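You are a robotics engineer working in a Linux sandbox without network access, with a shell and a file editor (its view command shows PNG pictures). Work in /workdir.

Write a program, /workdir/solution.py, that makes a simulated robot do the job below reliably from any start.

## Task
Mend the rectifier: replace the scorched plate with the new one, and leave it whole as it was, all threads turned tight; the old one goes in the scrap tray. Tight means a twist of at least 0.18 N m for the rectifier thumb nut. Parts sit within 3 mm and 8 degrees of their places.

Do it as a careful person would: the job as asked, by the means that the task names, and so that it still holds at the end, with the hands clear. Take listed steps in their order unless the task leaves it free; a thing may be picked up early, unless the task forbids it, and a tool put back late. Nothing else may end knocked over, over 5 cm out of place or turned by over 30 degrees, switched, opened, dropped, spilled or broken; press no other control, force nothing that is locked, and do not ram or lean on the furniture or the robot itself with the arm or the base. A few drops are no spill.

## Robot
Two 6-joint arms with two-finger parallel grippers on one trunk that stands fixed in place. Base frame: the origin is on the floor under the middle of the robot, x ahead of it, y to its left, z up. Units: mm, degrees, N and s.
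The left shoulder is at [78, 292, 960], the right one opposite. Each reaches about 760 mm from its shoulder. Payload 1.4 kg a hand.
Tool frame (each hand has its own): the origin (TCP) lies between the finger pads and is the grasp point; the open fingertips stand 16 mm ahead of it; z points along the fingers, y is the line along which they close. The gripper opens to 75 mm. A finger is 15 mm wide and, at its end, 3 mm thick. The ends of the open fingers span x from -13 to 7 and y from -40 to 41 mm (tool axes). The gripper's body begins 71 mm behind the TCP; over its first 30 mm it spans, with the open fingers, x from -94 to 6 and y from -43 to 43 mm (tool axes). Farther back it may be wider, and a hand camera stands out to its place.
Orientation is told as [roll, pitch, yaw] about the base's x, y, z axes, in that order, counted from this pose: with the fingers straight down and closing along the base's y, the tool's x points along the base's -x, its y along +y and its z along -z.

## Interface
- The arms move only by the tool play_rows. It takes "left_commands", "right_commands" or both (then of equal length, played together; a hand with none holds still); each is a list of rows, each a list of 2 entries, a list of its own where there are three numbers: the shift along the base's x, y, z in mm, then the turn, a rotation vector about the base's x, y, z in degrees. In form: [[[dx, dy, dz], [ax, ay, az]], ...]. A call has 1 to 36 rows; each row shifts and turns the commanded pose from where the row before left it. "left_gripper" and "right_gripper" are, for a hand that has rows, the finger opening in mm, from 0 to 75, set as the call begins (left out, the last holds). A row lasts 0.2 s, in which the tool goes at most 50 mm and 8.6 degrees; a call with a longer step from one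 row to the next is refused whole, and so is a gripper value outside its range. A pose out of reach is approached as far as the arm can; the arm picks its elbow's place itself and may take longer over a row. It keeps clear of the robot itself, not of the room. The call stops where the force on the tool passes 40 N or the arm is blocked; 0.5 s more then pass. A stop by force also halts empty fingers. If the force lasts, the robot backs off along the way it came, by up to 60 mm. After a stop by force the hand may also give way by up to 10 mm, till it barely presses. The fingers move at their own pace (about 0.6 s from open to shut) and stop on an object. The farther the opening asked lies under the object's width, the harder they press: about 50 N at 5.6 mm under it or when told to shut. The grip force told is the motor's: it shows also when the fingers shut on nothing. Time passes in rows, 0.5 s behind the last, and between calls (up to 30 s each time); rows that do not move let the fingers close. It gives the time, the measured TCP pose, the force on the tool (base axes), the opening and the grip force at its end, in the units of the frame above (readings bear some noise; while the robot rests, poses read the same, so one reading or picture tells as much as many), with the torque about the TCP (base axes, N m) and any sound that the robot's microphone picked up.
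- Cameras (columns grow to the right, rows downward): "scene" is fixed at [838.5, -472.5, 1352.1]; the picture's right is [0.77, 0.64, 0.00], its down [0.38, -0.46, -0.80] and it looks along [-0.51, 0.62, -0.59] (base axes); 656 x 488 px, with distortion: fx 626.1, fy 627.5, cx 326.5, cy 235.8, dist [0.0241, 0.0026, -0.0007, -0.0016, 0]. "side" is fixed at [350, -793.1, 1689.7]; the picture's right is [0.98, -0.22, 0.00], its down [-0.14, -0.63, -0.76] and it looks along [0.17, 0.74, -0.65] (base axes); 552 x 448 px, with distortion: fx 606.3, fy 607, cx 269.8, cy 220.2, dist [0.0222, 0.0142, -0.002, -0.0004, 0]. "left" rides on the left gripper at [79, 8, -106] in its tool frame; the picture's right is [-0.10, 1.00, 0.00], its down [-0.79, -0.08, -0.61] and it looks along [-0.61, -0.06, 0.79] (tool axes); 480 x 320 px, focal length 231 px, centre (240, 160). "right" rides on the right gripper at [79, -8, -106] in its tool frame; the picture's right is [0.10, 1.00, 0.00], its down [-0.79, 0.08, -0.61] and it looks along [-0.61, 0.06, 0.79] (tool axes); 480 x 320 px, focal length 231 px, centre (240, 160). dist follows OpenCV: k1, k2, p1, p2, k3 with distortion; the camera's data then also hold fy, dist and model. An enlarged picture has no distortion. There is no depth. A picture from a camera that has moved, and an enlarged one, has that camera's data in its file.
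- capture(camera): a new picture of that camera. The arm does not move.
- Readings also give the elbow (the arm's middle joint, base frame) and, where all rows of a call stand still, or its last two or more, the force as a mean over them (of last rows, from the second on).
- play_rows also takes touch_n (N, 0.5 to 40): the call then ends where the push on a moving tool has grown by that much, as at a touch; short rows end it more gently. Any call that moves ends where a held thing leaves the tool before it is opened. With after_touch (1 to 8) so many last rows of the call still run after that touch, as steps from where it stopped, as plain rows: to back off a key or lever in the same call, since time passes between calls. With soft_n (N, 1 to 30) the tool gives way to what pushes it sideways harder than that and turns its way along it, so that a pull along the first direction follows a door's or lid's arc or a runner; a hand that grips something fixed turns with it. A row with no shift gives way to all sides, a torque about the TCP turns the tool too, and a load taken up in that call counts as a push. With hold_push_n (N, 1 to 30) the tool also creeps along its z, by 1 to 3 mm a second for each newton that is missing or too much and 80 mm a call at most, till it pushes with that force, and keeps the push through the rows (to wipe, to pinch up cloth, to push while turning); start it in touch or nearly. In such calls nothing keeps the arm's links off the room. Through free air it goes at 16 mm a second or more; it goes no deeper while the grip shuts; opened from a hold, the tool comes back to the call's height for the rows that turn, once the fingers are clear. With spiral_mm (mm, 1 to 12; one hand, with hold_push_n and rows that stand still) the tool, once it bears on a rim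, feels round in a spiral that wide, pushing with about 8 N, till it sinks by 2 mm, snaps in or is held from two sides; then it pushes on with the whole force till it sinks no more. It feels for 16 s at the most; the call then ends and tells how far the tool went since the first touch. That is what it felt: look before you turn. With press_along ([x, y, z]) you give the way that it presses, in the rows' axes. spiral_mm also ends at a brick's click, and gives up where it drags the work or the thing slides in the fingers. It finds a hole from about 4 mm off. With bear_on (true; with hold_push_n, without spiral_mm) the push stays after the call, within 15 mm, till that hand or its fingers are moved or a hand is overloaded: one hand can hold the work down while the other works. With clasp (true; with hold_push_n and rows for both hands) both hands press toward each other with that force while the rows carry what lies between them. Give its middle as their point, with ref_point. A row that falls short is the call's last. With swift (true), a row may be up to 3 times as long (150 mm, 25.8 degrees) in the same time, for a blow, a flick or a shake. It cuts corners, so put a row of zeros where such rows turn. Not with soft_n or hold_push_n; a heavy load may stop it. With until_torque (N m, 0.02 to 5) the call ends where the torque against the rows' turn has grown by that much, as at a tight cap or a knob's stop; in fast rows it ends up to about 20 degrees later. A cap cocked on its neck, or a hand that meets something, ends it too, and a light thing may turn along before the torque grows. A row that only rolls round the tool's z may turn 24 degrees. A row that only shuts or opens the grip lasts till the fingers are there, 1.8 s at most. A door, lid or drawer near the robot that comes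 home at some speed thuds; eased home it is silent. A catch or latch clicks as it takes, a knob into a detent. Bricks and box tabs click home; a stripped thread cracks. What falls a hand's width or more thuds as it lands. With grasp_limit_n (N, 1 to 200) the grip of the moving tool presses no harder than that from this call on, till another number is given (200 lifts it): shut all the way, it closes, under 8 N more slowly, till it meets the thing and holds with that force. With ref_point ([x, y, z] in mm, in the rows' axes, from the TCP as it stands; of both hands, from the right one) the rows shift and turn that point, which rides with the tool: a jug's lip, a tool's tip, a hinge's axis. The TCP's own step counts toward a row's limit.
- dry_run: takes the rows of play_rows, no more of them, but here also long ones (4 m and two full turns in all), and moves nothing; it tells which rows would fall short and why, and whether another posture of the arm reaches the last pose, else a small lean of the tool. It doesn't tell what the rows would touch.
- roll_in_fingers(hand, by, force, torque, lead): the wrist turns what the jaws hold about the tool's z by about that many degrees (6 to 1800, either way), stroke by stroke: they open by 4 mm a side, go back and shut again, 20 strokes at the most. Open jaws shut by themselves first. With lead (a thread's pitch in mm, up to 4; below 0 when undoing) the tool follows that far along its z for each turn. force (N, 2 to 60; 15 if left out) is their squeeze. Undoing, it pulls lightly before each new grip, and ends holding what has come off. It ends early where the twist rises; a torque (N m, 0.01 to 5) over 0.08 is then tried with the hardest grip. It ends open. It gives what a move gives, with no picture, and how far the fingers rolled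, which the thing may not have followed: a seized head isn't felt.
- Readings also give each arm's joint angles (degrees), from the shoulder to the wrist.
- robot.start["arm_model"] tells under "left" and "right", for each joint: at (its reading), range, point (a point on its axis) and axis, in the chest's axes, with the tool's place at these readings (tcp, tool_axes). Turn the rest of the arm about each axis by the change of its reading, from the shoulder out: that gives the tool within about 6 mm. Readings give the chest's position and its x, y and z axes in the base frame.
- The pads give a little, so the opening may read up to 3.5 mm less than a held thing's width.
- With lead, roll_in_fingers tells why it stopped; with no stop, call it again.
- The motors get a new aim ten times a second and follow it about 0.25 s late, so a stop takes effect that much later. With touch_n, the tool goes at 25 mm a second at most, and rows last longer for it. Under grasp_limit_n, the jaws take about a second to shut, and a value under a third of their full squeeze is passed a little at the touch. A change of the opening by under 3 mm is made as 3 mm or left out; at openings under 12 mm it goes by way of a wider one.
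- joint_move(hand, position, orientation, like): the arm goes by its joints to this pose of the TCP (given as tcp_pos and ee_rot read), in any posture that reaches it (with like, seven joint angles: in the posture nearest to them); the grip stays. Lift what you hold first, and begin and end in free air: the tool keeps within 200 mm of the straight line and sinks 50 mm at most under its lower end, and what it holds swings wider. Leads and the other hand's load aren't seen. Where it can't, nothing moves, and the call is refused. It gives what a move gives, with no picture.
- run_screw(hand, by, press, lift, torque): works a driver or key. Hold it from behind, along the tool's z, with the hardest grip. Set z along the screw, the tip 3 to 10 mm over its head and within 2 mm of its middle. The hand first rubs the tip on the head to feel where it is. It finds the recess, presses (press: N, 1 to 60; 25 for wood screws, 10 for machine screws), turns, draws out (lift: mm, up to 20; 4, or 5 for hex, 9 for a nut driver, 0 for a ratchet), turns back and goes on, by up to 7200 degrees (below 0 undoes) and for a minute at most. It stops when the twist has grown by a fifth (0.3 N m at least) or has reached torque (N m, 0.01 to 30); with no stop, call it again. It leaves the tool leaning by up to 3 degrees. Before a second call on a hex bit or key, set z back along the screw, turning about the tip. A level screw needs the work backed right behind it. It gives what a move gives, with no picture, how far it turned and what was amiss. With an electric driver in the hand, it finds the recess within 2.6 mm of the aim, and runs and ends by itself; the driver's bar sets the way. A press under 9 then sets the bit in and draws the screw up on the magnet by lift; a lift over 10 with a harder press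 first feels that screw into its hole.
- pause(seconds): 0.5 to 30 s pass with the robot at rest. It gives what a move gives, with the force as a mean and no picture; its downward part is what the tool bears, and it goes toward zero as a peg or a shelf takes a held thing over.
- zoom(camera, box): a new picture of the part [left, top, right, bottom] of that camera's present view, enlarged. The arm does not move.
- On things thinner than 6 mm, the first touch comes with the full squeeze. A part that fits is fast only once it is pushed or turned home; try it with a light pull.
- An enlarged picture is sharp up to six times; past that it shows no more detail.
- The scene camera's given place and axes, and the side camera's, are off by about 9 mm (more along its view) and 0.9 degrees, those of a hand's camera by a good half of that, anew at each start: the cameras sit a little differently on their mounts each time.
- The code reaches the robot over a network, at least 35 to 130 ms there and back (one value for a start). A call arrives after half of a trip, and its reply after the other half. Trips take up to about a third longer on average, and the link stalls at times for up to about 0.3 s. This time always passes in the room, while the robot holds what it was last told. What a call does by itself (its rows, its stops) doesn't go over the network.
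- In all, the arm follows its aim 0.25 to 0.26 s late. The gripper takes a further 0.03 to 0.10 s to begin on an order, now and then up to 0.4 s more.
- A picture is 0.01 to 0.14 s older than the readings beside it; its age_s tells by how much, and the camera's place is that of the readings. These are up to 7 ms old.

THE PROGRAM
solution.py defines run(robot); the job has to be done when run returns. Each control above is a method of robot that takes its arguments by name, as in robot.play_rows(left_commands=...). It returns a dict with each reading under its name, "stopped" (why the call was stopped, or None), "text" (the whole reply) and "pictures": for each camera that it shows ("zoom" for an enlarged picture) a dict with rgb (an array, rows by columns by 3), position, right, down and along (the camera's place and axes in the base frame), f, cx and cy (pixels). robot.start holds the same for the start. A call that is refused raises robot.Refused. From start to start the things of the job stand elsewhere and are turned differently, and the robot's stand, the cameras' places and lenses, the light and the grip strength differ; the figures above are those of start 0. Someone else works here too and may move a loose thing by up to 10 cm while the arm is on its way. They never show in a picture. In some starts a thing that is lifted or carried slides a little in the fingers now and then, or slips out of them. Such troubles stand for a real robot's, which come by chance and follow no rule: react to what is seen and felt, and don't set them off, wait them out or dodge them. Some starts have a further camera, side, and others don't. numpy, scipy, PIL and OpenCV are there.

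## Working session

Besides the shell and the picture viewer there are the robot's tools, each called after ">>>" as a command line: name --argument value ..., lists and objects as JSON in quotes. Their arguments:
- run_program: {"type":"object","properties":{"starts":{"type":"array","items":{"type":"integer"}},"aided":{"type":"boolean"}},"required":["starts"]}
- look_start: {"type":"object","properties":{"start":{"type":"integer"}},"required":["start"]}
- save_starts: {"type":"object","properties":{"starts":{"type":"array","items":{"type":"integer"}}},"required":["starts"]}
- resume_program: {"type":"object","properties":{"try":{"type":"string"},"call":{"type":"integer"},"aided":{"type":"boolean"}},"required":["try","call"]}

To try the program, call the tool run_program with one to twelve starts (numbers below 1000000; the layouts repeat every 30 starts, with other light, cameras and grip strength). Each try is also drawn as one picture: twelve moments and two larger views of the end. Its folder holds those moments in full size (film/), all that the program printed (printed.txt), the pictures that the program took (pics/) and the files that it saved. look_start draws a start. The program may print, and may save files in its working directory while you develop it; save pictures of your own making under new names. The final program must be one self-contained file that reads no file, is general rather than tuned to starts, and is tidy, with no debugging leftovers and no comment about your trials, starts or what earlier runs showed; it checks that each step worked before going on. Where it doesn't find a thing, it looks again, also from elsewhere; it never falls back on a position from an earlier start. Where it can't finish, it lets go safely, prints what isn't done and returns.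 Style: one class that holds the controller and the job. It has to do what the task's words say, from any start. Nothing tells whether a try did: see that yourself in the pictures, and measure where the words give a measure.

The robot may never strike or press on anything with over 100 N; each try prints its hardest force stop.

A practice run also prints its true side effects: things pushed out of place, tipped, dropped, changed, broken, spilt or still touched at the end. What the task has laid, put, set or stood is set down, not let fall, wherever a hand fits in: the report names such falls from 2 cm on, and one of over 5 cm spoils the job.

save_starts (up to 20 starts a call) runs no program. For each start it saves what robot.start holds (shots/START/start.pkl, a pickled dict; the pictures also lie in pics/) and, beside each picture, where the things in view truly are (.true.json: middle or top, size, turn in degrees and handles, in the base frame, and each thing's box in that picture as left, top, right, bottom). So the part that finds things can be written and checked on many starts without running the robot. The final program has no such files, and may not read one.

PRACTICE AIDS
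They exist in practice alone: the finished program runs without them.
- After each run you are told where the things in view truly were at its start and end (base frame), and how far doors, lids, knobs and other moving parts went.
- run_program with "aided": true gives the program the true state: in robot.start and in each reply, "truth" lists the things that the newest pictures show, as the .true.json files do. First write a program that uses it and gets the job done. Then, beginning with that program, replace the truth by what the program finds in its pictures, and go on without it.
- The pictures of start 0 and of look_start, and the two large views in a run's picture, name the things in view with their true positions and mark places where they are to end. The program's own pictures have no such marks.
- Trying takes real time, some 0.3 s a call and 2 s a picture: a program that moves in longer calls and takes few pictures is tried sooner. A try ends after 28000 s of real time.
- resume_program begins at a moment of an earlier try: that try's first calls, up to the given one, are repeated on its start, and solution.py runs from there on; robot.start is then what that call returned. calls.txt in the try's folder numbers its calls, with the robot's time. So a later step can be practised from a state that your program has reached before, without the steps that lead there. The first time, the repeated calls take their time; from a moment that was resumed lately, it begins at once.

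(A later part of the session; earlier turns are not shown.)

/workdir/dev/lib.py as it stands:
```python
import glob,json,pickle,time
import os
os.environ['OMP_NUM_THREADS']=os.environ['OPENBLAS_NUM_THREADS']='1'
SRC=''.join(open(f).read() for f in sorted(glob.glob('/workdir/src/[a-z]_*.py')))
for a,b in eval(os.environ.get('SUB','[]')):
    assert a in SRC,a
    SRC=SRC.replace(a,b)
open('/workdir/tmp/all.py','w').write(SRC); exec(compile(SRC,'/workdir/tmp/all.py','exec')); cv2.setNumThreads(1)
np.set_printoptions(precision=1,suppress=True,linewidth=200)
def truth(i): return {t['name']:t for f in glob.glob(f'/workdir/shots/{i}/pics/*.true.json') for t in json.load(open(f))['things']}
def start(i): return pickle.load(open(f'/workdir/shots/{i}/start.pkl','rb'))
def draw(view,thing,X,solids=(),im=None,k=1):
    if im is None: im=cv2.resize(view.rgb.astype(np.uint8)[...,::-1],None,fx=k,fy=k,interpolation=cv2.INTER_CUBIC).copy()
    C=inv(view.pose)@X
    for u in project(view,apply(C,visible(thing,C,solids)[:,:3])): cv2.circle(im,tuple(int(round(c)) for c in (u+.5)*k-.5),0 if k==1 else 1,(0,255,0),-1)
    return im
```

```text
truly, at the end (base frame, mm): black lug middle [503.0, 22.0, 776.0], turned -45.0 degrees; rectifier plate middle [512.0, 32.0, 784.0], turned -45.0 degrees; rectifier plate middle [512.0, 32.0, 800.0], turned -45.0 degrees; new plate middle [512.0, 32.0, 816.0], turned -45.0 degrees; rectifier plate middle [512.0, 32.0, 832.0], turned -45.0 degrees; red lug middle [503.0, 23.0, 840.0], turned -45.0 degrees; stack insulator middle [512.0, 32.0, 848.0], turned -55.0 degrees; pressure ring middle [512.0, 33.0, 856.0], turned -39.0 degrees; rectifier thumb nut middle [513.0, 32.0, 867.0], turned -35.0 degrees; scorched plate middle [566.0, -113.0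, 748.0], turned -40.0 degrees; scrap top [569.0, -115.0, 744.0], turned -11.0 degrees; plate rest middle [400.0, 134.0, 751.0], turned -45.0 degrees; vacuum tube middle [513.0, 209.0, 789.0], turned -45.0 degrees; vacuum tube middle [477.0, 244.0, 787.0], turned -45.0 degrees; rectifier block middle [513.0, 32.0, 809.0], turned -45.0 degrees; vacuum tube middle [548.0, 173.0, 785.0], turned -45.0 degrees
truly, parts that move: winder spindle turns from 0 (shut) to 360 (open) degrees: 0 at the start, 0 to 0 on the way, 0 at the end; counter reset key slides from 0 (shut) to 2 (open) mm: -0 at the start, -0 to -0 on the way, -0 at the end
 1186.1       twist 0.15 aim 57.8 is 59.0 tip S[ -1.9  -2.9 124.7]y59 gap 24.7 F [0.6, -0.2, 3.6] T 0.15
 559 1187.9       twist 0.24 aim 51.8 is 53.2 tip S[ -2.2  -2.9 124.8]y53 gap 24.7 F [1.2, -1.2, 3.0] T 0.24
 560 1189.8       twist 0.23 aim 45.8 is 47.6 tip S[ -2.7  -2.4 124.6]y48 gap 24.7 F [-0.6, -0.5, 4.7] T 0.23
 561 1191.6       twist 0.25 aim 39.8 is 42.1 tip S[ -3.2  -2.1 124.3]y42 gap 24.7 F [-0.9, -0.6, 2.5] T 0.25
 562 1193.2       twist 0.42 aim 33.8 is 36.5 tip S[ -3.4  -1.8 124.2]y36 gap 24.7 F [-3.6, 1.5, 2.0] T 0.42
 563 1194.6     < tighten  -> True 
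 564 1196.3     < release 44 -> None tip S[ -3.3  -2.3 125.1]y37 gap 43.7 F [-0.4, 0.8, -0.7] T -0.01
 564 1196.3   inspect 7.5
 566 1199.6     stack [511.3  30.5 742.4] d [-0.3  0.1  0. ] fix [ 0.2 -0.  -0.4] yaw -44.4 (-1, 0, 1) q=0.88
 567 1199.6     insp plate 40 -0.0 q=0.90
 567 1199.6     insp plate 56 -0.0 q=0.86
 567 1199.6     insp new plate 72 0.1 q=0.86
 567 1199.6     insp plate 88 -0.5 q=0.89
 567 1199.6     insp red lug 96 2.2 q=0.70
 567 1199.6   < inspect  -> view 
 567 1199.6   < see_on_stud view thumb nut -> S[  0.    0.  120.3]y-0 
 567 1199.6 withdraw 
The rectifier is mended.
 568 1205.5 END
====================================================================================================================================================================================================================================================================================================================================================================================================================================================================================================================================================================================================================================================================================================================================================================================================================================================================================================================================================================================================================================================================================================================================================================================================================================================================================================================================================

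start 201: the program ran to its end; ended at 1148 s after 553 calls; force stops 0; side effects: none; picture: runs/038_start201/film.png
truly, at the start (base frame, mm): black lug middle [503.0, 22.0, 776.0], turned -45.0 degrees; rectifier plate middle [513.0, 32.0, 784.0], turned -45.0 degrees; rectifier plate middle [513.0, 32.0, 800.0], turned -45.0 degrees; new plate middle [403.0, 134.0, 760.0], turned -45.0 degrees; rectifier plate middle [513.0, 32.0, 832.0], turned -45.0 degrees; red lug middle [503.0, 22.0, 840.0], turned -45.0 degrees; stack insulator middle [513.0, 32.0, 848.0], turned -45.0 degrees; pressure ring middle [513.0, 32.0, 856.0], turned -45.0 degrees; rectifier thumb nut middle [513.0, 32.0, 867.0], turned -45.0 degrees; scorched plate middle [513.0, 32.0, 816.0], turned -45.0 degrees; scrap top [559.0, -121.0, 744.0], turned -39.0 degrees; plate rest middle [403.0, 134.0, 751.0], turned -45.0 degrees; vacuum tube middle [442.0, 279.0, 785.0], turned -45.0 degrees; vacuum tube middle [477.0, 244.0, 787.0], turned -45.0 degrees; vacuum tube middle [513.0, 209.0, 789.0], turned -45.0 degrees; vacuum tube middle [548.0, 173.0, 785.0], turned -45.0 degrees
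truly, at the end (base frame, mm): black lug middle [503.0, 22.0, 776.0], turned -45.0 degrees; rectifier plate middle [513.0, 32.0, 784.0], turned -45.0 degrees; rectifier plate middle [513.0, 32.0, 800.0], turned -45.0 degrees; new plate middle [512.0, 32.0, 816.0], turned -46.0 degrees; rectifier plate middle [512.0, 32.0, 832.0], turned -46.0 degrees; red lug middle [503.0, 22.0, 840.0], turned -45.0 degrees; stack insulator middle [513.0, 32.0, 848.0], turned -52.0 degrees; pressure ring middle [513.0, 32.0, 856.0], turned -40.0 degrees; rectifier thumb nut middle [513.0, 32.0, 867.0], turned -41.0 degrees; scorched plate middle [558.0, -116.0, 748.0], turned -39.0 degrees; scrap top [559.0, -121.0, 744.0], turned -39.0 degrees; plate rest middle [402.0, 135.0, 751.0], turned -45.0 degrees; vacuum tube middle [513.0, 209.0, 789.0], turned -45.0 degrees; vacuum tube middle [477.0, 244.0, 787.0], turned -45.0 degrees; rectifier block middle [513.0, 32.0, 809.0], turned -45.0 degrees; vacuum tube middle [548.0, 173.0, 785.0], turned -45.0 degrees
truly, parts that move: winder spindle turns from 0 (shut) to 360 (open) degrees: 0 at the start, 0 to 0 on the way, 0 at the end
5
 543 1130.5       twist 0.18 aim 10.9 is 12.6 tip S[ -3.9   0.4 123.5]y13 gap 24.5 F [-0.8, 0.4, 4.6] T 0.18
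 544 1132.3       twist 0.21 aim 4.9 is 7.0 tip S[ -3.9   0.9 123.5]y7 gap 24.5 F [0.0, -0.3, 3.7] T 0.21
 545 1133.9       twist 0.36 aim -1.1 is 1.4 tip S[ -4.    1.4 123.5]y1 gap 24.5 F [-2.8, 1.9, 3.8] T 0.35
 546 1135.5       twist 0.36 aim -7.1 is -4.4 tip S[ -3.5   1.5 123.5]y-4 gap 24.5 F [0.4, 0.0, 3.6] T 0.36
 547 1137.4       twist 0.27 aim -13.1 is -10.3 tip S[ -2.3   1.2 123.3]y-10 gap 24.1 F [1.3, -0.9, 7.2] T 0.27
 548 1138.8     < tighten  -> True 
 549 1139.8     < release 44 -> None tip S[ -2.6   0.8 123.9]y-10 gap 44.3 F [-2.5, 0.6, -0.5] T -0.01
 549 1139.8   inspect 7.5
 551 1142.1     stack [512.6  30.8 742.2] d [-0.   0.5 -0. ] fix [-0.1 -0.2 -1.2] yaw -45.5 (-1, 0, 1) q=0.90
 552 1142.1     insp plate 40 0.1 q=0.89
 552 1142.1     insp plate 56 0.0 q=0.86
 552 1142.1     insp new plate 72 -0.2 q=0.86
 552 1142.1     insp plate 88 -0.8 q=0.91
 552 1142.1     insp red lug 96 0.8 q=0.87
 552 1142.1   < inspect  -> view 
 552 1142.1   < see_on_stud view thumb nut -> S[  0.    0.  120.8]y0 
 552 1142.1 withdraw 
The rectifier is mended.
 553 1147.8 END
====================================================================================================================================================================================================================================================================================================================================================================================================================================================================================================================================================================================================================================================================================================================================================================================================================================================================================================================================================================================================================================================================================================================================================================================================================================================================================================================================================

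start 180: the program ran to its end; ended at 1166 s after 550 calls; force stops 0; side effects: none; picture: runs/038_start180/film.png
truly, at the start (base frame, mm): black lug middle [538.0, 129.0, 776.0], turned -45.0 degrees; rectifier plate middle [548.0, 138.0, 784.0], turned -45.0 degrees; rectifier plate middle [548.0, 138.0, 800.0], turned -45.0 degrees; new plate middle [438.0, 241.0, 760.0], turned -45.0 degrees; rectifier plate middle [548.0, 138.0, 832.0], turned -45.0 degrees; red lug middle [538.0, 129.0, 840.0], turned -45.0 degrees; stack insulator middle [548.0, 138.0, 848.0], turned -45.0 degrees; pressure ring middle [548.0, 138.0, 856.0], turned -45.0 degrees; rectifier thumb nut middle [548.0, 138.0, 867.0], turned -45.0 degrees; scorched plate middle [548.0, 138.0, 816.0], turned -45.0 degrees; scrap top [621.0, -15.0, 744.0], turned -44.0 degrees; plate rest middle [438.0, 241.0, 751.0], turned -45.0 degrees; vacuum tube middle [477.0, 386.0, 785.0], turned -45.0 degrees; vacuum tube middle [513.0, 350.0, 787.0], turned -45.0 degrees; vacuum tube middle [548.0, 315.0, 789.0], turned -45.0 degrees; vacuum tube middle [583.0, 280.0, 785.0], turned -45.0 degrees
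truly, at the end (base frame, mm): black lug middle [539.0, 130.0, 776.0], turned -46.0 degrees; rectifier plate middle [548.0, 139.0, 784.0], turned -46.0 degrees; rectifier plate middle [548.0, 139.0, 800.0], turned -46.0 degrees; new plate middle [549.0, 138.0, 816.0], turned -46.0 degrees; rectifier plate middle [549.0, 139.0, 832.0], turned -47.0 degrees; red lug middle [539.0, 129.0, 840.0], turned -47.0 degrees; stack insulator middle [549.0, 139.0, 848.0], turned -67.0 degrees; pressure ring middle [549.0, 139.0, 856.0], turned -46.0 degrees; rectifier thumb nut middle [548.0, 139.0, 867.0], turned -114.0 degrees; scorched plate middle [609.0, -11.0, 748.0], turned -31.0 degrees; scrap top [621.0, -15.0, 744.0], turned -44.0 degrees; plate rest middle [437.0, 242.0, 751.0], turned -45.0 degrees; rectifier block middle [548.0, 139.0, 809.0], turned -46.0 degrees; vacuum tube middle [548.0, 315.0, 789.0], turned -45.0 degrees; vacuum tube middle [583.0, 280.0, 785.0], turned -45.0 degrees; vacuum tube middle [513.0, 350.0, 787.0], turned -45.0 degrees
truly, parts that move: winder spindle turns from 0 (shut) to 360 (open) degrees: 0 at the start, 0 to 0 on the way, 0 at the end; counter reset key slides from 0 (shut) to 2 (open) mm: -0 at the start, -0 to -0 on the way, -0 at the end
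46.3     stack [550.2 135.8 740.8] d [0.1 0.5 0. ] fix [-0.1 -0.3 -0.2] yaw -44.6 (-1, 0, 1) q=0.93
 540 1146.3     < see_on_stud view thumb nut -> S[  0.    0.  120.1]y-0 
 540 1146.3     tighten 120.1 36.5 -73.5 [..]
 542 1150.6       twist 0.27 aim 75.1 is 77.1 tip S[ -1.1  -1.7 124.6]y77 gap 24.1 F [1.4, -1.8, 3.9] T 0.27
 543 1152.2       twist 0.25 aim 69.1 is 71.4 tip S[ -1.4  -1.8 124.2]y71 gap 24.1 F [-2.7, -0.3, 3.7] T 0.25
 544 1153.8       twist 0.39 aim 63.1 is 65.9 tip S[ -1.8  -1.2 124.3]y66 gap 24.1 F [-0.4, -0.5, 3.7] T 0.39
 545 1155.2     < tighten  -> True 
 546 1156.2     < release 44 -> None tip S[ -1.7  -1.3 125. ]y66 gap 44.2 F [1.5, -1.0, 0.7] T 0.02
 546 1156.2   inspect 7.5
 548 1160.7     stack [550.5 137.1 740.9] d [0.3 1.3 0.1] fix [-0.1 -0.7 -1.1] yaw -44.6 (-1, 0, 1) q=0.91
 549 1160.7     insp plate 40 44.8 q=0.11
 549 1160.7     insp plate 56 -0.6 q=0.79
 549 1160.7     insp new plate 72 0.1 q=0.87
 549 1160.7     insp plate 88 -0.7 q=0.91
 549 1160.7     insp red lug 96 -0.1 q=0.85
 549 1160.7   < inspect  -> view 
 549 1160.7   < see_on_stud view thumb nut -> S[  0.    0.  120.8]y0 
 549 1160.7 withdraw 
The rectifier is mended.
 550 1166.2 END
=================================================================================================================================================================================================================================================================================================================================================================================================================================================================================================================================================================================================================================================================================================================================================================================================================================================================================================================================================================================================================================================================================================================================================================================================================================================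===================================================================================================
```

```bash
cd /workdir && rm -rf tmp/src_v7 && cp -r src tmp/src_v7 && grep -H '^Trouble' runs/038_*/printed.txt; grep -n 'XX\|bring\|screw_on\|tighten\|twist\|nut_arc\|inspect' runs/038_start172/printed.txt | cut -c1-170 | head -120
```

```text
runs/038_start172/printed.txt:Trouble: the thumb nut does not show on the stud
runs/038_start172/printed.txt:Trouble: the red lug has turned on the stud
runs/038_start190/printed.txt:Trouble: stopped in row 10 (left hand): the held thing left the tool; the commanded pose is now the measured one
runs/038_start190/printed.txt:Trouble: stopped in row 5 (left hand): the held thing left the tool; the commanded pose is now the measured one
71:  91  157.8   bring thumb nut park
76:  93  162.6         < nut_arc  -> (-65.3,44.7) 
125: 170  450.9   bring pressure ring park
136: 184  477.5   bring insulator park
147: 198  506.2   bring red lug park
158: 210  532.6   bring plate park
168: 221  559.6   bring spacer park
179: 232  584.0   bring scorched plate scrap
194: 246  615.2   bring new plate put_on
232: 290  688.7   bring spacer put_on
250: 309  729.0   bring plate put_on
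279: 340  784.3   bring red lug put_on
296: 358  821.0   bring insulator put_on
321: 385  872.9   bring pressure ring put_on
337: 403  907.5   inspect 5
344: 406  911.8   < inspect  -> view 
345: 406  911.8   bring thumb nut put_on
360: 422  941.8   screw_on 
362: 424  945.2     < nut_arc  -> (-60.2,44.8) 
365: 427  949.5   XX screw_on  RuntimeError('the thumb nut does not show on the stud') tip S[ -1.4  -2.3 145.3]y87 gap 44.2 F [-3.0, 1.7, -1.1] T 0.0
366: 427  949.5 XX put_together  RuntimeError('the thumb nut does not show on the stud') tip S[ -1.4  -2.3 145.3]y87 gap 44.2 F [-3.0, 1.7, -1.1] T 0.0
372: 429  956.2   screw_on 
374: 431  958.4     < nut_arc  -> (-60.1,44.9) 
403: 473 1132.0     tighten 122.7 44.9 -60.1 (0.0)
404: 475 1136.5       twist 0.05 aim 71.9 is 72.4 tip S[ -2.   -1.8 127. ]y72 gap 24.5 F [1.0, 0.4, 3.3] T 0.05
405: 476 1138.7       twist 0.08 aim 55.9 is 56.5 tip S[ -2.4  -2.  126.8]y56 gap 24.5 F [1.1, -0.5, 4.2] T 0.08
406: 477 1140.7       twist 0.06 aim 39.9 is 40.2 tip S[ -2.4  -1.7 126.8]y40 gap 24.5 F [-0.9, 0.3, 2.3] T 0.06
407: 478 1142.8       twist 0.07 aim 23.9 is 24.4 tip S[ -3.2  -0.9 126.5]y24 gap 24.5 F [0.6, 0.4, 1.0] T 0.07
408: 479 1144.8       twist 0.09 aim 7.9 is 8.3 tip S[ -3.2  -0.  126.4]y8 gap 24.5 F [-2.0, 0.2, 0.4] T 0.08
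409: 480 1147.0       twist 0.04 aim -8.1 is -7.7 tip S[ -3.1   0.5 126.6]y-8 gap 24.5 F [-2.1, -0.5, 0.5] T 0.03
410: 481 1149.0       twist 0.08 aim -17.1 is -16.9 tip S[ -3.2   0.8 126.5]y-17 gap 24.5 F [-4.0, 0.3, -0.3] T 0.06
411: 482 1150.5     < tighten  -> False 
412: 483 1155.5     tighten 122.4 44.9 -60.1 [..]
413: 485 1159.8       twist 0.04 aim 71.9 is 72.4 tip S[ -1.   -2.4 127.2]y72 gap 24.6 F [-0.5, 0.8, 2.7] T 0.04
414: 486 1161.8       twist 0.02 aim 55.9 is 56.3 tip S[ -1.7  -1.3 126.9]y56 gap 24.6 F [-2.8, 0.6, 0.4] T 0.02
415: 487 1163.9       twist 0.06 aim 39.9 is 40.2 tip S[ -2.4  -1.1 126.7]y40 gap 24.6 F [-1.4, 1.2, 1.6] T 0.06
416: 488 1165.9       twist 0.02 aim 23.9 is 24.1 tip S[ -2.6  -0.6 126.7]y24 gap 24.6 F [1.1, 0.2, 1.1] T 0.02
417: 489 1168.0       twist -0.01 aim 7.9 is 8.0 tip S[ -2.8  -0.1 126.4]y8 gap 24.6 F [0.2, -0.5, 1.0] T -0.01
418: 490 1170.0       twist 0.04 aim -8.1 is -7.7 tip S[ -2.9   0.5 126.5]y-8 gap 24.6 F [-0.8, -0.5, 0.2] T 0.03
419: 491 1172.0       twist -0.02 aim -17.1 is -17.1 tip S[ -2.7   0.5 126.4]y-17 gap 24.6 F [-2.0, 0.9, 0.2] T -0.03
420: 492 1173.4     < tighten  -> False 
423: 494 1178.7     tighten 122.3 44.9 -60.1 [..]
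424: 496 1183.5       twist 0.06 aim 71.9 is 72.4 tip S[ -1.5  -1.9 127.4]y72 gap 24.5 F [-0.8, 0.8, 2.9] T 0.06
425: 497 1185.6       twist 0.02 aim 55.9 is 56.4 tip S[ -1.6  -1.6 127.5]y56 gap 24.5 F [-2.0, 0.9, 1.4] T 0.03
426: 498 1187.6       twist 0.05 aim 39.9 is 40.4 tip S[ -2.7  -0.9 127.3]y40 gap 24.5 F [1.0, 0.5, 1.7] T 0.05
427: 499 1189.7       twist 0.04 aim 23.9 is 24.1 tip S[ -2.8  -0.4 127.1]y24 gap 24.4 F [0.7, 0.0, 0.6] T 0.04
428: 500 1191.7       twist 0.06 aim 7.9 is 8.2 tip S[ -2.9   0.4 127. ]y8 gap 24.5 F [-1.1, 0.5, 0.5] T 0.06
429: 501 1193.8       twist 0.06 aim -8.1 is -7.8 tip S[ -2.8   0.6 126.9]y-8 gap 24.4 F [-2.9, -0.2, 1.3] T 0.05
430: 502 1195.8       twist 0.06 aim -17.1 is -17.0 tip S[ -2.8   0.7 126.7]y-17 gap 24.4 F [-2.4, -0.3, -0.2] T 0.05
431: 503 1197.2     < tighten  -> False 
432: 504 1202.3     tighten 122.0 44.9 -60.1 [..]
433: 506 1206.8       twist 0.12 aim 71.9 is 72.5 tip S[ -2.1  -1.7 126.8]y72 gap 24.6 F [1.1, -1.3, 3.5] T 0.11
434: 507 1208.6       twist 0.05 aim 65.9 is 66.4 tip S[ -2.6  -1.2 126.7]y66 gap 24.6 F [-1.7, -0.5, 5.3] T 0.05
435: 508 1210.7       twist 0.05 aim 49.9 is 50.3 tip S[ -2.6  -0.9 126.7]y50 gap 24.6 F [-2.0, 0.3, 2.3] T 0.05
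436: 509 1212.7       twist -0.01 aim 33.9 is 34.1 tip S[ -2.7  -0.8 126.4]y34 gap 24.6 F [-1.5, 0.2, 1.4] T -0.01
437: 510 1214.7       twist 0.03 aim 17.9 is 18.1 tip S[ -2.9  -0.6 126.2]y18 gap 24.6 F [0.0, -0.3, 1.8] T 0.03
438: 511 1216.8       twist -0.02 aim 1.9 is 2.2 tip S[ -3.2   0.1 126.2]y2 gap 24.6 F [-0.2, 1.6, 1.8] T -0.01
439: 512 1219.0       twist 0.07 aim -14.1 is -13.7 tip S[ -3.    0.9 126.4]y-14 gap 24.6 F [-2.5, 0.1, 0.1] T 0.06
440: 513 1220.4     < tighten  -> False 
443: 515 1225.1     tighten 121.6 44.9 -60.1 [..]
444: 517 1230.7       twist 0.06 aim 71.9 is 72.5 tip S[ -1.6  -2.4 126.8]y72 gap 24.6 F [0.5, 0.9, 2.7] T 0.06
445: 518 1232.7       twist 0.00 aim 55.9 is 56.4 tip S[ -1.8  -2.2 126.7]y56 gap 24.6 F [-0.4, 1.4, 2.9] T 0.01
446: 519 1234.8       twist 0.02 aim 39.9 is 40.1 tip S[ -2.6  -1.3 126.4]y40 gap 24.6 F [1.0, 1.1, 3.7] T 0.03
447: 520 1237.0       twist 0.05 aim 23.9 is 24.4 tip S[ -3.   -0.7 126.2]y24 gap 24.6 F [0.2, 0.3, 1.1] T 0.05
448: 521 1239.0       twist 0.07 aim 7.9 is 8.6 tip S[ -3.2   0.2 126.3]y9 gap 24.6 F [-0.3, 0.9, 0.2] T 0.07
449: 522 1241.1       twist 0.07 aim -8.1 is -7.5 tip S[ -3.    0.5 126.5]y-7 gap 24.6 F [-2.5, -0.2, 0.0] T 0.06
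450: 523 1243.2       twist 0.02 aim -17.1 is -16.8 tip S[ -3.1   0.7 126. ]y-17 gap 24.6 F [-2.5, 0.4, -1.2] T 0.01
451: 524 1244.7     < tighten  -> False 
452: 525 1249.8     tighten 121.3 44.9 -60.1 [..]
453: 527 1253.6       twist 0.02 aim 71.9 is 72.2 tip S[ -2.4  -1.7 125.9]y72 gap 24.4 F [-0.6, 0.3, 2.9] T 0.02
454: 528 1255.7       twist -0.02 aim 55.9 is 56.2 tip S[ -2.6  -2.  125.8]y56 gap 24.4 F [1.8, 1.5, 4.0] T -0.01
455: 529 1257.7       twist 0.02 aim 39.9 is 40.0 tip S[ -3.3  -1.1 125.6]y40 gap 24.4 F [0.4, 0.2, 2.8] T 0.02
456: 530 1259.8       twist 0.05 aim 23.9 is 24.2 tip S[ -3.7  -0.5 125.4]y24 gap 24.4 F [1.2, -0.9, 1.6] T 0.05
457: 531 1261.8       twist 0.08 aim 7.9 is 8.1 tip S[ -3.3  -0.2 125.3]y8 gap 24.4 F [-1.6, -0.1, 0.4] T 0.07
458: 532 1263.9       twist 0.00 aim -8.1 is -7.8 tip S[ -3.4   0.7 125.3]y-8 gap 24.4 F [-3.0, 0.4, -0.7] T -0.01
459: 533 1265.9       twist 0.06 aim -17.1 is -17.0 tip S[ -3.6   0.9 125.2]y-17 gap 24.4 F [-1.1, 0.8, 0.9] T 0.06
460: 534 1267.4     < tighten  -> False 
463: 536 1272.5     tighten 120.3 44.9 -60.1 [..]
464: 539 1279.7       twist 0.05 aim 71.9 is 72.3 tip S[ -2.4  -2.4 126.5]y72 gap 24.6 F [-2.8, 2.0, 2.2] T 0.06
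465: 540 1281.8       twist 0.06 aim 55.9 is 56.4 tip S[ -3.1  -2.3 126.3]y56 gap 24.6 F [-2.2, 0.9, 2.0] T 0.07
466: 541 1283.8       twist 0.04 aim 39.9 is 40.4 tip S[ -3.7  -1.9 126.3]y40 gap 24.6 F [-0.6, 0.4, 2.6] T 0.04
467: 542 1285.9       twist 0.03 aim 23.9 is 24.3 tip S[ -4.2  -1.2 126.1]y24 gap 24.6 F [-0.9, 0.9, 1.4] T 0.03
468: 543 1287.9       twist 0.05 aim 7.9 is 8.3 tip S[ -4.4  -0.5 126. ]y8 gap 24.6 F [-2.1, 0.6, 0.9] T 0.04
469: 544 1290.0       twist 0.04 aim -8.1 is -7.6 tip S[ -4.5   0.3 126. ]y-8 gap 24.6 F [-0.3, 0.1, 1.5] T 0.04
470: 545 1292.0       twist 0.04 aim -17.1 is -17.0 tip S[ -4.6   0.4 125.6]y-17 gap 24.6 F [-1.8, 0.3, 2.0] T 0.03
471: 546 1293.4     < tighten  -> False 
472: 547 1298.6     tighten 120 44.9 -60.1 [..]
473: 549 1302.8       twist -0.03 aim 71.9 is 72.1 tip S[ -1.8  -1.4 125.5]y72 gap 24.4 F [-1.6, -0.6, 2.2] T -0.03
474: 550 1304.9       twist 0.02 aim 55.9 is 56.4 tip S[ -3.   -0.8 125.1]y56 gap 24.4 F [-0.4, 1.0, 2.5] T 0.02
475: 551 1307.0       twist 0.00 aim 39.9 is 40.3 tip S[ -3.2  -0.7 125.1]y40 gap 24.4 F [-0.4, 1.1, 1.1] T 0.01
476: 552 1309.0       twist 0.03 aim 23.9 is 24.2 tip S[ -3.3  -0.4 125. ]y24 gap 24.4 F [-2.4, 0.8, 0.0] T 0.03
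477: 553 1311.0       twist 0.04 aim 7.9 is 8.1 tip S[ -3.5   0.3 124.9]y8 gap 24.4 F [-1.7, 0.4, 0.4] T 0.03
478: 554 1313.1       twist 0.06 aim -8.1 is -7.7 tip S[ -3.4   1.  125. ]y-8 gap 24.4 F [-3.8, -0.5, 0.1] T 0.04
479: 555 1315.1       twist 0.07 aim -17.1 is -16.6 tip S[ -3.5   0.7 124.8]y-17 gap 24.4 F [-1.6, -0.5, 0.4] T 0.06
480: 556 1316.6     < tighten  -> False 
483: 558 1321.7     tighten 120.0 44.9 -60.1 [..]
485: 562 1330.6       twist 0.07 aim 71.9 is 72.5 tip S[ -3.   -4.2 125.4]y72 gap 24.8 F [-1.7, 0.2, 3.5] T 0.08
486: 563 1332.7       twist 0.07 aim 55.9 is 56.7 tip S[ -4.1  -3.9 125.5]y57 gap 24.8 F [0.2, 0.9, 4.4] T 0.08
487: 564 1334.7       twist 0.04 aim 39.9 is 40.3 tip S[ -5.3  -2.4 125.2]y40 gap 24.8 F [-2.2, -0.5, 1.2] T 0.03
488: 565 1336.8       twist 0.03 aim 23.9 is 24.8 tip S[ -5.6  -1.5 124.9]y25 gap 24.8 F [-2.3, 0.6, 1.0] T 0.03
489: 566 1338.8       twist 0.12 aim 7.9 is 9.5 tip S[ -6.1  -0.7 124.8]y9 gap 24.8 F [-1.2, 0.4, 1.7] T 0.12
490: 567 1340.6       twist 0.13 aim 1.9 is 3.4 tip S[ -5.7  -0.6 124.9]y3 gap 24.8 F [-2.1, 0.6, 3.7] T 0.12
491: 568 1342.5       twist 0.19 aim -4.1 is -2.2 tip S[ -6.3   0.4 124.9]y-2 gap 24.8 F [-3.2, 1.2, 3.4] T 0.18
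492: 569 1344.1       twist 0.22 aim -10.1 is -7.8 tip S[ -6.7   1.8 124.8]y-8 gap 24.8 F [-2.7, 1.4, 3.1] T 0.21
493: 570 1345.9       twist 0.28 aim -16.1 is -13.6 tip S[ -6.7   2.3 124.6]y-14 gap 24.8 F [-3.1, -0.4, 3.5] T 0.25
494: 571 1347.4     < tighten  -> False 
495: 572 1352.0     tighten 120 44.9 -60.1 [..]
496: 574 1355.1       twist 0.29 aim 81.9 is 84.1 tip S[ -3.3  -1.9 124.1]y84 gap 24.4 F [-1.2, -1.0, 3.3] T 0.29
497: 575 1356.9       twist 0.30 aim 75.9 is 78.4 tip S[ -3.7  -1.5 124.1]y78 gap 24.4 F [-0.6, 1.1, 4.6] T 0.31
498: 576 1358.9       twist 0.34 aim 69.9 is 72.5 tip S[ -4.1  -0.6 124.1]y73 gap 24.4 F [-1.9, 0.7, 5.2] T 0.34
499: 577 1360.3     < tighten  -> True 
501: 578 1361.3   inspect 7.5
508: 581 1366.1   XX inspect 7.5 RuntimeError('the red lug has turned on the stud') tip S[ -2.8 -18.9 155.9]y0 gap 44.2 F [-3.1, 0.6, -0.4] T 0.03
509: 581 1366.1 XX put_together  RuntimeError('the red lug has turned on the stud') tip S[ -2.8 -18.9 155.9]y0 gap 44.2 F [-3.1, 0.6, -0.4] T 0.03
514: 581 1366.1   bring thumb nut park
519: 583 1370.4         < nut_arc  -> (-59.5,40.5) 
533: 603 1451.1         XX stroke -59.5 40.5 122.5 0 KeyError('cap') tip S[ -4.9   2.3 127.7]y-16 gap 43.7 F [-3.3, -0.7, -0.7] T -0.02
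554: 603 1451.1       XX unscrew  KeyError('cap') tip S[ -4.9   2.3 127.7]y-16 gap 43.7 F [-3.3, -0.7, -0.7] T -0.02
581: 603 1451.1     XX take_off thumb nut KeyError('cap') tip S[ -4.9   2.3 127.7]y-16 gap 43.7 F [-3.3, -0.7, -0.7] T -0.02
614: 603 1451.1   XX bring thumb nut park KeyError('cap') tip S[ -4.9   2.3 127.7]y-16 gap 43.7 F [-3.3, -0.7, -0.7] T -0.02
```

```bash
cd /workdir && sed -n '336,372p;480,513p' runs/038_start172/printed.txt | cut -c1-190; cat dev/vm.py
```

```text
 403  907.5       < see_on_stud view pressure ring -> S[  0.    0.  111.9]y-0 
 403  907.5   inspect 5
 405  911.8     stack [547.8 212.5 742.5] d [-0.2  0.1 -0. ] fix [ 0.1 -0.1  0.4] yaw -43.0 (-1, 0, 1) q=0.92
 406  911.8     insp plate 40 38.0 q=0.05
 406  911.8     insp plate 56 -37.4 q=0.10
 406  911.8     insp new plate 72 -0.1 q=0.87
 406  911.8     insp plate 88 -0.2 q=0.91
 406  911.8     insp red lug 96 -0.9 q=0.86
 406  911.8   < inspect  -> view 
 406  911.8   bring thumb nut put_on
 406  911.8     pick_up thumb nut
 406  911.8       < way_to_grip thumb nut -> (S[   0.7 -102.4    0.9]y0,G[-4.  0.  5.]y0p0,47.4) 
 408  918.1       bench thumb nut 20 True S[   0.7 -102.4    0.9]y0 -> S[  -0.  -103.5    1.6]y0 q=0.71
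 410  922.4       < settle S[  -2.8 -103.7   10.6]y0 (1.6,2.0,2.0) -> None tip S[  -2.4 -102.2   10.8]y0 gap 47.2 F [-2.2, 0.5, 0.0] T 0.02
 412  925.0       < grasp thumb nut S[   1.2 -103.7    0.6]y0 G[-4.  0.  5.]y0p0 -> None tip S[  -3.9 -102.9    6. ]y0 gap 24.2 F [-1.0, -0.6, -0.8] T -0.02
 412  925.0     put_on thumb nut
 414  929.6       stack [547.6 211.9 742.4] d [-0.2 -0.6 -0. ] fix [0.1 0.3 0.5] yaw -43.0 (-1, 0, 1) q=0.90
 415  929.6       load [ 0.7 -0.2  0.7] [ 0.4 -0.6  0. ] q=0.70
 417  935.3       < settle S[ -4.1  -2.2 146.4]y30 (1.1,1.1,3.5) -> None tip S[ -4.3  -2.8 146. ]y30 gap 24.2 F [-1.4, -0.3, -1.0] T -0.01
 418  937.6       < lower 129.0 -13.0 (0,0) -> True tip S[ -2.7  -2.1 135.4]y30 gap 24.2 F [0.3, -1.1, -1.1] T 0.04
 419  939.2       < lower 126.0 -13.0 (0,0) 4 -> True tip S[ -3.3  -1.7 132.2]y30 gap 24.2 F [1.7, -0.4, -0.2] T 0.0
 420  940.2       < release  -> None tip S[ -3.   -1.7 132.2]y30 gap 47.2 F [1.1, 0.1, 0.9] T 0.0
 422  941.8       stack [547.7 211.9 742.4] d [ 0.1  0.1 -0. ] fix [-0.1 -0.1  0.3] yaw -43.0 (-1, 0, 1) q=0.90
 422  941.8       < see_on_stud view thumb nut -> S[  0.    0.  127.1]y0 
 422  941.8   screw_on 
 424  945.2     stack [548.  212.1 742.4] d [ 0.3  0.2 -0. ] fix [-0.2 -0.1  0.3] yaw -43.0 (-1, 0, 1) q=0.90
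 424  945.2     < nut_arc  -> (-60.2,44.8) 
 426  949.5     stack [547.6 212.  742.2] d [-0.4 -0.1 -0.2] fix [-0.2  0.4 -0.5] yaw -43.0 (-1, 0, 1) q=0.94
 427  949.5     stack [547.4 212.  742.2] d [-0.2 -0.  -0. ] fix [-0.   0.1 -0.4] yaw -43.0 (-1, 0, 1) q=0.94
 427  949.5   XX screw_on  RuntimeError('the thumb nut does not show on the stud') tip S[ -1.4  -2.3 145.3]y87 gap 44.2 F [-3.0, 1.7, -1.1] T 0.0
 427  949.5 XX put_together  RuntimeError('the thumb nut does not show on the stud') tip S[ -1.4  -2.3 145.3]y87 gap 44.2 F [-3.0, 1.7, -1.1] T 0.0
Trouble: the thumb nut does not show on the stud
 427  949.5 recover 
 427  949.5   let_go 
 429  956.2   < see_on_stud view thumb nut -> S[  0.    0.  125.6]y0 
 429  956.2 put_together 
 429  956.2   screw_on 
 556 1316.6     < tighten  -> False 
 558 1321.7     stack [546.7 212.9 742.3] d [-0.3  0.3  0. ] fix [ 0.1 -0.1 -0.7] yaw -43.0 (-1, 0, 1) q=0.94
 558 1321.7     < see_on_stud view thumb nut -> S[  0.   0. 120.]y-0 
 558 1321.7     tighten 120.0 44.9 -60.1 [..]
 560 1326.8       < settle S[ -0.1  -4.  125. ]y88 (2.5,2.5,2.2) -> None tip S[ -2.   -4.1 125.6]y88 gap 44.2 F [-2.0, 0.2, -0.9] T -0.02
 562 1330.6       twist 0.07 aim 71.9 is 72.5 tip S[ -3.   -4.2 125.4]y72 gap 24.8 F [-1.7, 0.2, 3.5] T 0.08
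 563 1332.7       twist 0.07 aim 55.9 is 56.7 tip S[ -4.1  -3.9 125.5]y57 gap 24.8 F [0.2, 0.9, 4.4] T 0.08
 564 1334.7       twist 0.04 aim 39.9 is 40.3 tip S[ -5.3  -2.4 125.2]y40 gap 24.8 F [-2.2, -0.5, 1.2] T 0.03
 565 1336.8       twist 0.03 aim 23.9 is 24.8 tip S[ -5.6  -1.5 124.9]y25 gap 24.8 F [-2.3, 0.6, 1.0] T 0.03
 566 1338.8       twist 0.12 aim 7.9 is 9.5 tip S[ -6.1  -0.7 124.8]y9 gap 24.8 F [-1.2, 0.4, 1.7] T 0.12
 567 1340.6       twist 0.13 aim 1.9 is 3.4 tip S[ -5.7  -0.6 124.9]y3 gap 24.8 F [-2.1, 0.6, 3.7] T 0.12
 568 1342.5       twist 0.19 aim -4.1 is -2.2 tip S[ -6.3   0.4 124.9]y-2 gap 24.8 F [-3.2, 1.2, 3.4] T 0.18
 569 1344.1       twist 0.22 aim -10.1 is -7.8 tip S[ -6.7   1.8 124.8]y-8 gap 24.8 F [-2.7, 1.4, 3.1] T 0.21
 570 1345.9       twist 0.28 aim -16.1 is -13.6 tip S[ -6.7   2.3 124.6]y-14 gap 24.8 F [-3.1, -0.4, 3.5] T 0.25
 571 1347.4     < tighten  -> False 
 572 1352.0     tighten 120 44.9 -60.1 [..]
 574 1355.1       twist 0.29 aim 81.9 is 84.1 tip S[ -3.3  -1.9 124.1]y84 gap 24.4 F [-1.2, -1.0, 3.3] T 0.29
 575 1356.9       twist 0.30 aim 75.9 is 78.4 tip S[ -3.7  -1.5 124.1]y78 gap 24.4 F [-0.6, 1.1, 4.6] T 0.31
 576 1358.9       twist 0.34 aim 69.9 is 72.5 tip S[ -4.1  -0.6 124.1]y73 gap 24.4 F [-1.9, 0.7, 5.2] T 0.34
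 577 1360.3     < tighten  -> True 
 578 1361.3     < release 44 -> None tip S[ -3.9  -1.5 124.7]y73 gap 44.2 F [-2.6, 1.8, -1.2] T -0.03
 578 1361.3   inspect 7.5
 580 1366.1     stack [547.2 218.3 742.4] d [0.5 5.4 0.1] fix [-0.2 -0.9 -0.2] yaw -43.0 (-1, 0, 1) q=0.87
 581 1366.1     insp plate 40 -14.7 q=0.06
 581 1366.1     insp plate 56 -14.8 q=0.06
 581 1366.1     insp new plate 72 -6.7 q=0.88
 581 1366.1     insp plate 88 -7.1 q=0.86
 581 1366.1     insp red lug 96 -8.4 q=0.77
 581 1366.1   XX inspect 7.5 RuntimeError('the red lug has turned on the stud') tip S[ -2.8 -18.9 155.9]y0 gap 44.2 F [-3.1, 0.6, -0.4] T 0.03
 581 1366.1 XX put_together  RuntimeError('the red lug has turned on the stud') tip S[ -2.8 -18.9 155.9]y0 gap 44.2 F [-3.1, 0.6, -0.4] T 0.03
Trouble: the red lug has turned on the stud
 581 1366.1 recover 
 581 1366.1   let_go 
 581 1366.1 put_together 
import sys,pickle,glob; sys.path.insert(0,'/workdir/dev')
from lib import *
def load(run,n):
    d=pickle.load(open(f'/workdir/runs/{run}/v/{n:04d}.pkl','rb')); d['view']=SimpleNamespace(rgb=cv2.imdecode(d['jpg'],1).astype(np.float32),f=d['f'],centre=d['centre'],pose=d['pose']); return SimpleNamespace(**d)
def montage(ims,out,cols=3,w=520):
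    ims=[cv2.resize(np.uint8(i),(w,w*i.shape[0]//i.shape[1]),interpolation=cv2.INTER_AREA) for i in ims]; h=max(i.shape[0] for i in ims)
    M=np.zeros((h*((len(ims)+cols-1)//cols),w*cols,3),np.uint8)
    for k,i in enumerate(ims): M[k//cols*h:k//cols*h+i.shape[0],k%cols*w:k%cols*w+w]=i
    cv2.imwrite(out,M[...,::-1])
if __name__=='__main__':
    ims=[]
    for a in sys.argv[1:]:
        run,ns=a.split(':')
        for n in ns.split(','):
            d=load(run,int(n)); im=np.uint8(d.view.rgb).copy(); cv2.putText(im,f'{run[-7:]} {n}',(5,25),0,0.9,(255,0,0),2); ims.append(im); print(run,n,im.shape,d.q.round(1))
    montage(ims,'/workdir/tmp/m.png',3 if len(ims)>4 else 2,520 if len(ims)>4 else 720)
```

```bash
cd /workdir && python dev/vm.py 038_start172:406,581,427 038_start180:549 038_start174:459 038_start195:416
```

```text
038_start172 406 (320, 480, 3) [  7.1  41.9  64.6  55.3  71.3 -32.2]
038_start172 581 (320, 480, 3) [  7.4  41.9  64.7  55.7  71.7 -31.8]
038_start172 427 (320, 480, 3) [ 13.7  52.5  47.4  70.1 112.8  54.4]
038_start180 549 (320, 480, 3) [ 17.7  46.8  54.   60.3  78.4 -22.2]
038_start174 459 (320, 480, 3) [ 28.   25.9  88.4  46.1  83.8 -11.8]
038_start195 416 (320, 480, 3) [ 10.3  43.2  60.6  59.7  78.2 -30. ]
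```

```bash
cd /workdir && cat src/b_vision.py
```

```text
def circle(radius, z, eye=None):
    """Edge points as rows of place, outward normal and weight; with an eye, only those facing it."""
    angles = np.linspace(0, 2 * np.pi, int(5 * radius) + 12, endpoint=False)
    n = np.c_[np.cos(angles), np.sin(angles), 0 * angles]
    rows = np.c_[radius * n + [0, 0, z], n, np.ones(len(n))]
    return rows if eye is None else rows[n @ eye > radius + 0.15 * np.hypot(*eye[:2])]


def line(middle, normal, half, weight=1.0):
    along = np.cross([0, 0, 1], normal)
    steps = np.linspace(-half, half, 45)[::3 if half < 9 else 1]
    return np.array([np.r_[middle + u * along, normal, weight] for u in steps])


def outline(thing, eye):
    """The edges that a thing shows to an eye, both in the thing's own frame."""
    if thing.shape == 'tray':
        return np.vstack([line(n * 53 + [0, 0, 4], n, 42) if eye @ n > 58 else line(n * 55 + [0, 0, 22], n, 44)
                          for n in SIDES])
    if thing.shape == 'plate':
        edges = [line(n * 25 + [0, 0, 3], n, 22, 0.1) if eye @ n > 25 else line(n * 25 + [0, 0, 5], n, 22)
                 for n in SIDES]
        edges += [line(n * 20 + [0, 0, 5], -n, 17) for n in SIDES] if thing.tint else [circle(10.6, 8), circle(5.2, 8)]
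        return np.vstack(edges)
    edges = [circle(thing.radius - thing.bevel, thing.height), circle(thing.hole, thing.height),
             circle(thing.radius, max(0.4, thing.height - 9.7), eye)]
    if thing.shape == 'lug':
        for n in SIDES[::2]:
            edges += [line(n * 4.7 + [0, -31, 7.7], n, 5), line(n * 3.4 + [0, -17.5, 5.4], n, 5)]
    return np.vstack(edges)


def visible(thing, X, solids):
    eye = inv(X)[:3, 3]
    edges = outline(thing, eye)
    return edges[~hidden(edges[:, :3], eye, solids)]


def contrast(rgb, tint):
    image = rgb @ np.float32(tint) if tint else 100 * np.log(rgb + 12)
    return np.atleast_3d(cv2.GaussianBlur(image, (0, 0), 0.8))


def top_view(view, X, z, half, step):
    """The level plane at height z of the frame X, as if seen from straight above."""
    grid = step * np.arange(-int(half / step), int(half / step) + 1)
    x, y = np.meshgrid(grid, grid)
    uv = project(view, apply(inv(view.pose) @ X, np.stack([x, y, 0 * x + z], -1)))
    return sample(view.rgb, uv), in_picture(view, uv), np.stack([x, y], -1)


def search(view, thing, X, half, turns=(np.eye(4),), solids=(), avoid=()):
    """The best match of the thing's edges within half mm of the pose X: its score and its pose."""
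    eye = apply(inv(X), view.pose[:3, 3])
    step = max(thing.span / 45, np.linalg.norm(eye) / view.f)
    rim = int(1.5 * thing.span / step) + 3
    rgb, seen, grid = top_view(view, X, thing.height, half + (rim + 1.5) * step, step)
    image = contrast(rgb, thing.tint)
    slope = np.gradient(image, axis=1) + 1j * np.gradient(image, axis=0)
    power = 1 if thing.tint else 2
    field = (slope ** power).sum(2) / ((abs(slope) ** power).sum(2) + (3.0 if thing.tint else 1.5) ** power) * seen
    field = np.float32(np.dstack([field.real, field.imag]))
    grid = grid[rim:-rim, rim:-rim]
    free = np.ones(grid.shape[:2], bool)
    for point, radius in avoid:
        free &= np.linalg.norm(grid - apply(inv(X), point)[:2], axis=-1) > radius
    best = (-1.0, X)
    outlines = [visible(thing, inv(view.pose) @ X @ spin, solids) for spin in turns]
    for spin, edges in zip(turns, outlines):
        points, normals = apply(spin, edges[:, :3]), apply(spin, edges[:, 3:6]) @ [1, 1j, 0]
        flat = eye + (points - eye) * ((thing.height - eye[2]) / (points[:, 2:] - eye[2]))
        column, row = np.clip(np.round(flat[:, :2] / step).astype(int) + rim, 0, 2 * rim).T
        pattern = np.zeros((2 * rim + 1,) * 2, complex)
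        np.add.at(pattern, (row, column), (-normals) ** power / max(map(len, outlines)))
        scores = free * cv2.matchTemplate(field, np.float32(np.dstack([pattern.real, pattern.imag])), cv2.TM_CCORR)
        if scores.max() > best[0]:
            best = (scores.max(), X @ shift(*grid.reshape(-1, 2)[scores.argmax()]) @ spin)
    return best


def fit(view, thing, X, spread, solids=()):
    """Refine the pose X on the edges nearby: the share of edges met, the pose and its information matrix."""
    image = contrast(view.rgb, thing.tint)
    bias, noise = (0.3, 0.8) if thing.tint else (0.0, 1.5)
    X = X0 = inv(view.pose) @ X
    H = belief = np.diag(1 / np.array(spread, float) ** 2)
    for reach in (8, 6, 4, 3, 2.5, 2.5):
        edges = visible(thing, X, solids)
        points, normals, weight = edges[:, :3], edges[:, 3:6], edges[:, 6]
        uv = project(view, apply(X, points))
        tangent = project(view, apply(X, points + 0.1 * np.cross([0, 0, 1], normals))) - uv
        n = np.c_[-tangent[:, 1], tangent[:, 0]] / (np.linalg.norm(tangent, axis=1)[:, None] + 1e-9)
        steps = np.arange(-reach - 1.5, reach + 1.6, 0.5)
        profile = np.atleast_3d(sample(image, uv[:, None] + steps[:, None] * n[:, None]))
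        slope = profile[:, :-4] - profile[:, 4:]
        slope = slope[..., 0] if thing.tint else np.linalg.norm(slope, axis=2)
        k, i = slope[:, 1:-1].argmax(1) + 1, np.arange(len(points))
        a, b, c = slope[i, k - 1], slope[i, k], slope[i, k + 1]
        good = (b > (11 if thing.tint else 4.5)) & (b >= a) & (b >= c) & in_picture(view, uv, 4)
        found = uv + (steps[k + 2] + 0.25 * (a - c) / np.minimum(a - 2 * b + c, -1e-6) + bias)[:, None] * n
        for _ in range(4):
            C = apply(X, points)
            r = np.sum((found - project(view, C)) * n, axis=1)
            g = np.c_[n, -np.sum(n * C[:, :2], axis=1) / C[:, 2]] * (view.f / C[:, 2:]) @ X[:3, :3]
            J = np.hstack([g, np.cross(points, g)])
            w = weight * good / (1 + (4 * r / reach / noise) ** 2) ** 2 / noise ** 2
            H = J.T @ (w[:, None] * J) + belief
            X = X @ nudge(np.linalg.solve(H, J.T @ (w * r) - belief @ twist(inv(X0) @ X)))
    met = good & (abs(r) < max(1.2, 0.35 * view.f / X[2, 3]))
    return weight[met].sum() / weight.sum(), view.pose @ X, H


def locate(view, thing, X, half, spread, lifts=(0,), turns=None, solids=(), avoid=()):
    """Search round X, also along the line of sight, and refine the best match: its quality, pose and information."""
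    turns = turns or spins(thing.period)
    ray = view.pose[:3, 3] - X[:3, 3]
    matches = [search(view, thing, shift(*ray * lift / ray[2]) @ X, half, turns, solids, avoid) for lift in lifts]
    position, height, tilt, yaw = (*spread, 0.1)[:4]
    spread = (position, position, height, tilt, tilt, yaw if thing.period else 1e-3)
    share, X, H = fit(view, thing, max(matches, key=lambda match: match[0])[1], spread, solids)
    return (share + search(view, thing, X, 0, solids=solids)[0]) / 2, X, H


def bare_bench(view, X):
    """Points on a grid round X, and whether they show smooth bench top."""
    rgb, seen, grid = top_view(view, X, 0, 280, 2.0)
    image = contrast(rgb, None)
    smooth = cv2.erode(np.uint8((np.hypot(*np.gradient(image, axis=(0, 1))).max(2) < 4) & seen), np.ones((5, 5)))
    count, labels = cv2.connectedComponents(smooth)
    areas = np.bincount(labels[(smooth > 0) & (np.linalg.norm(grid, axis=-1) < 170)], minlength=count)
    colours = np.array([np.median(image[labels == k], axis=0) for k in range(count)])
    alike = (abs(colours - colours[areas.argmax()]).max(1) < 20) & (areas > 200)
    return grid, alike[labels]


def finger_apex(view, guess, px):
    grey = cv2.GaussianBlur(view.rgb.mean(2), (0, 0), 0.7)
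    u, v = np.meshgrid(np.arange(-14, 14, 0.07), np.arange(-14, 10, 0.07))
    uv = guess + px * np.stack([u, v], -1)
    patch = sample(grey, uv)
    dark = patch < (np.percentile(patch, 1) + np.median(patch[:len(patch) // 3])) / 2
    _, labels, stats, _ = cv2.connectedComponentsWithStats(dark.astype(np.uint8))
    if len(stats) < 2:
        return guess
    finger = uv[labels == 1 + stats[1:, cv2.CC_STAT_AREA].argmax()]
    top = finger[:, 1].min()
    return np.array([finger[finger[:, 1] < top + 1.5 * px, 0].mean(), top])


def make_thing(name, shape, radius, foot=0.0, height=8.0, hole=5.2, grip=2.0, tint=None, bevel=0.4):
    """A thing's sizes and state; foot is the height of its seat above the bench, grip that of the fingertips on it."""
    width, span = (49, 30) if shape == 'lug' else (2 * radius, radius)
    middle = shift(y=radius - width / 2)
    return SimpleNamespace(name=name, shape=shape, radius=radius, foot=foot, height=height, hole=hole, tint=tint,
                           bevel=bevel, width=width, span=span, middle=middle, half=np.array([radius, width / 2]),
                           opening=min(width + 22, 75), shut=width - 7, grip=middle @ shift(-4, 0, grip),
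                           period={'ring': 0, 'lug': 360}.get(shape, 90), approach=30 * (shape == 'ring'),
                           droop=7 * (shape == 'lug'), place=None, last=None, berth=[], moved=False)


def make_stack():
    plates = [make_thing('plate', 'plate', 25, foot, grip=1.8, tint=BLUE) for foot in (40, 56, 72, 88)]
    spacers = [make_thing('spacer', 'ring', 8, foot, hole=5.8, grip=2.8) for foot in (48, 64, 80)]
    return sorted(plates + spacers, key=lambda part: part.foot) + [
        make_thing('red lug', 'lug', 11, 96), make_thing('insulator', 'ring', 12, 104, bevel=0.1),
        make_thing('pressure ring', 'ring', 14, 112), make_thing('thumb nut', 'ring', 12.7, 120, 14, 3.65, 5.0)]


def covering(stack, thing):
    """What may hide the edges of a part on the stud: the stud, the parts above it and a plate's own hub."""
    solids = [((0, 0), 4.3, 8, STUD_TIP - thing.foot)] + [((0, 0), 11.5, 4, 7.5)] * (thing.shape == 'plate')
    for part in stack:
        low = part.foot - thing.foot
        if low > 0:
            solids.append(((0, 0), 11.5 if part.shape == 'plate' else part.radius + 0.5, low, low + part.height))
        if low > 0 and part.shape == 'plate':
            solids.append(((0, 0), (26, 26), low + 2.5, low + 5.5))
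        if low > 0 and part.shape == 'lug':
            solids += [((0, -20), (4, 12), low + 2, low + 6), ((0, -32), (6, 7), low, low + 8)]
    return solids


def colour_share(view, X, points, tint, least):
    """The share of these points of the frame X that show the tint."""
    rgb = sample(view.rgb, project(view, apply(inv(view.pose) @ X, [points])))[0]
    return np.mean(rgb @ tint > least * (rgb.mean(1) + 10))


def red_sleeve(view, X):
    return colour_share(view, X, [[0, y, 6] for y in (-27, -31, -35)], RED, 0.35)
```

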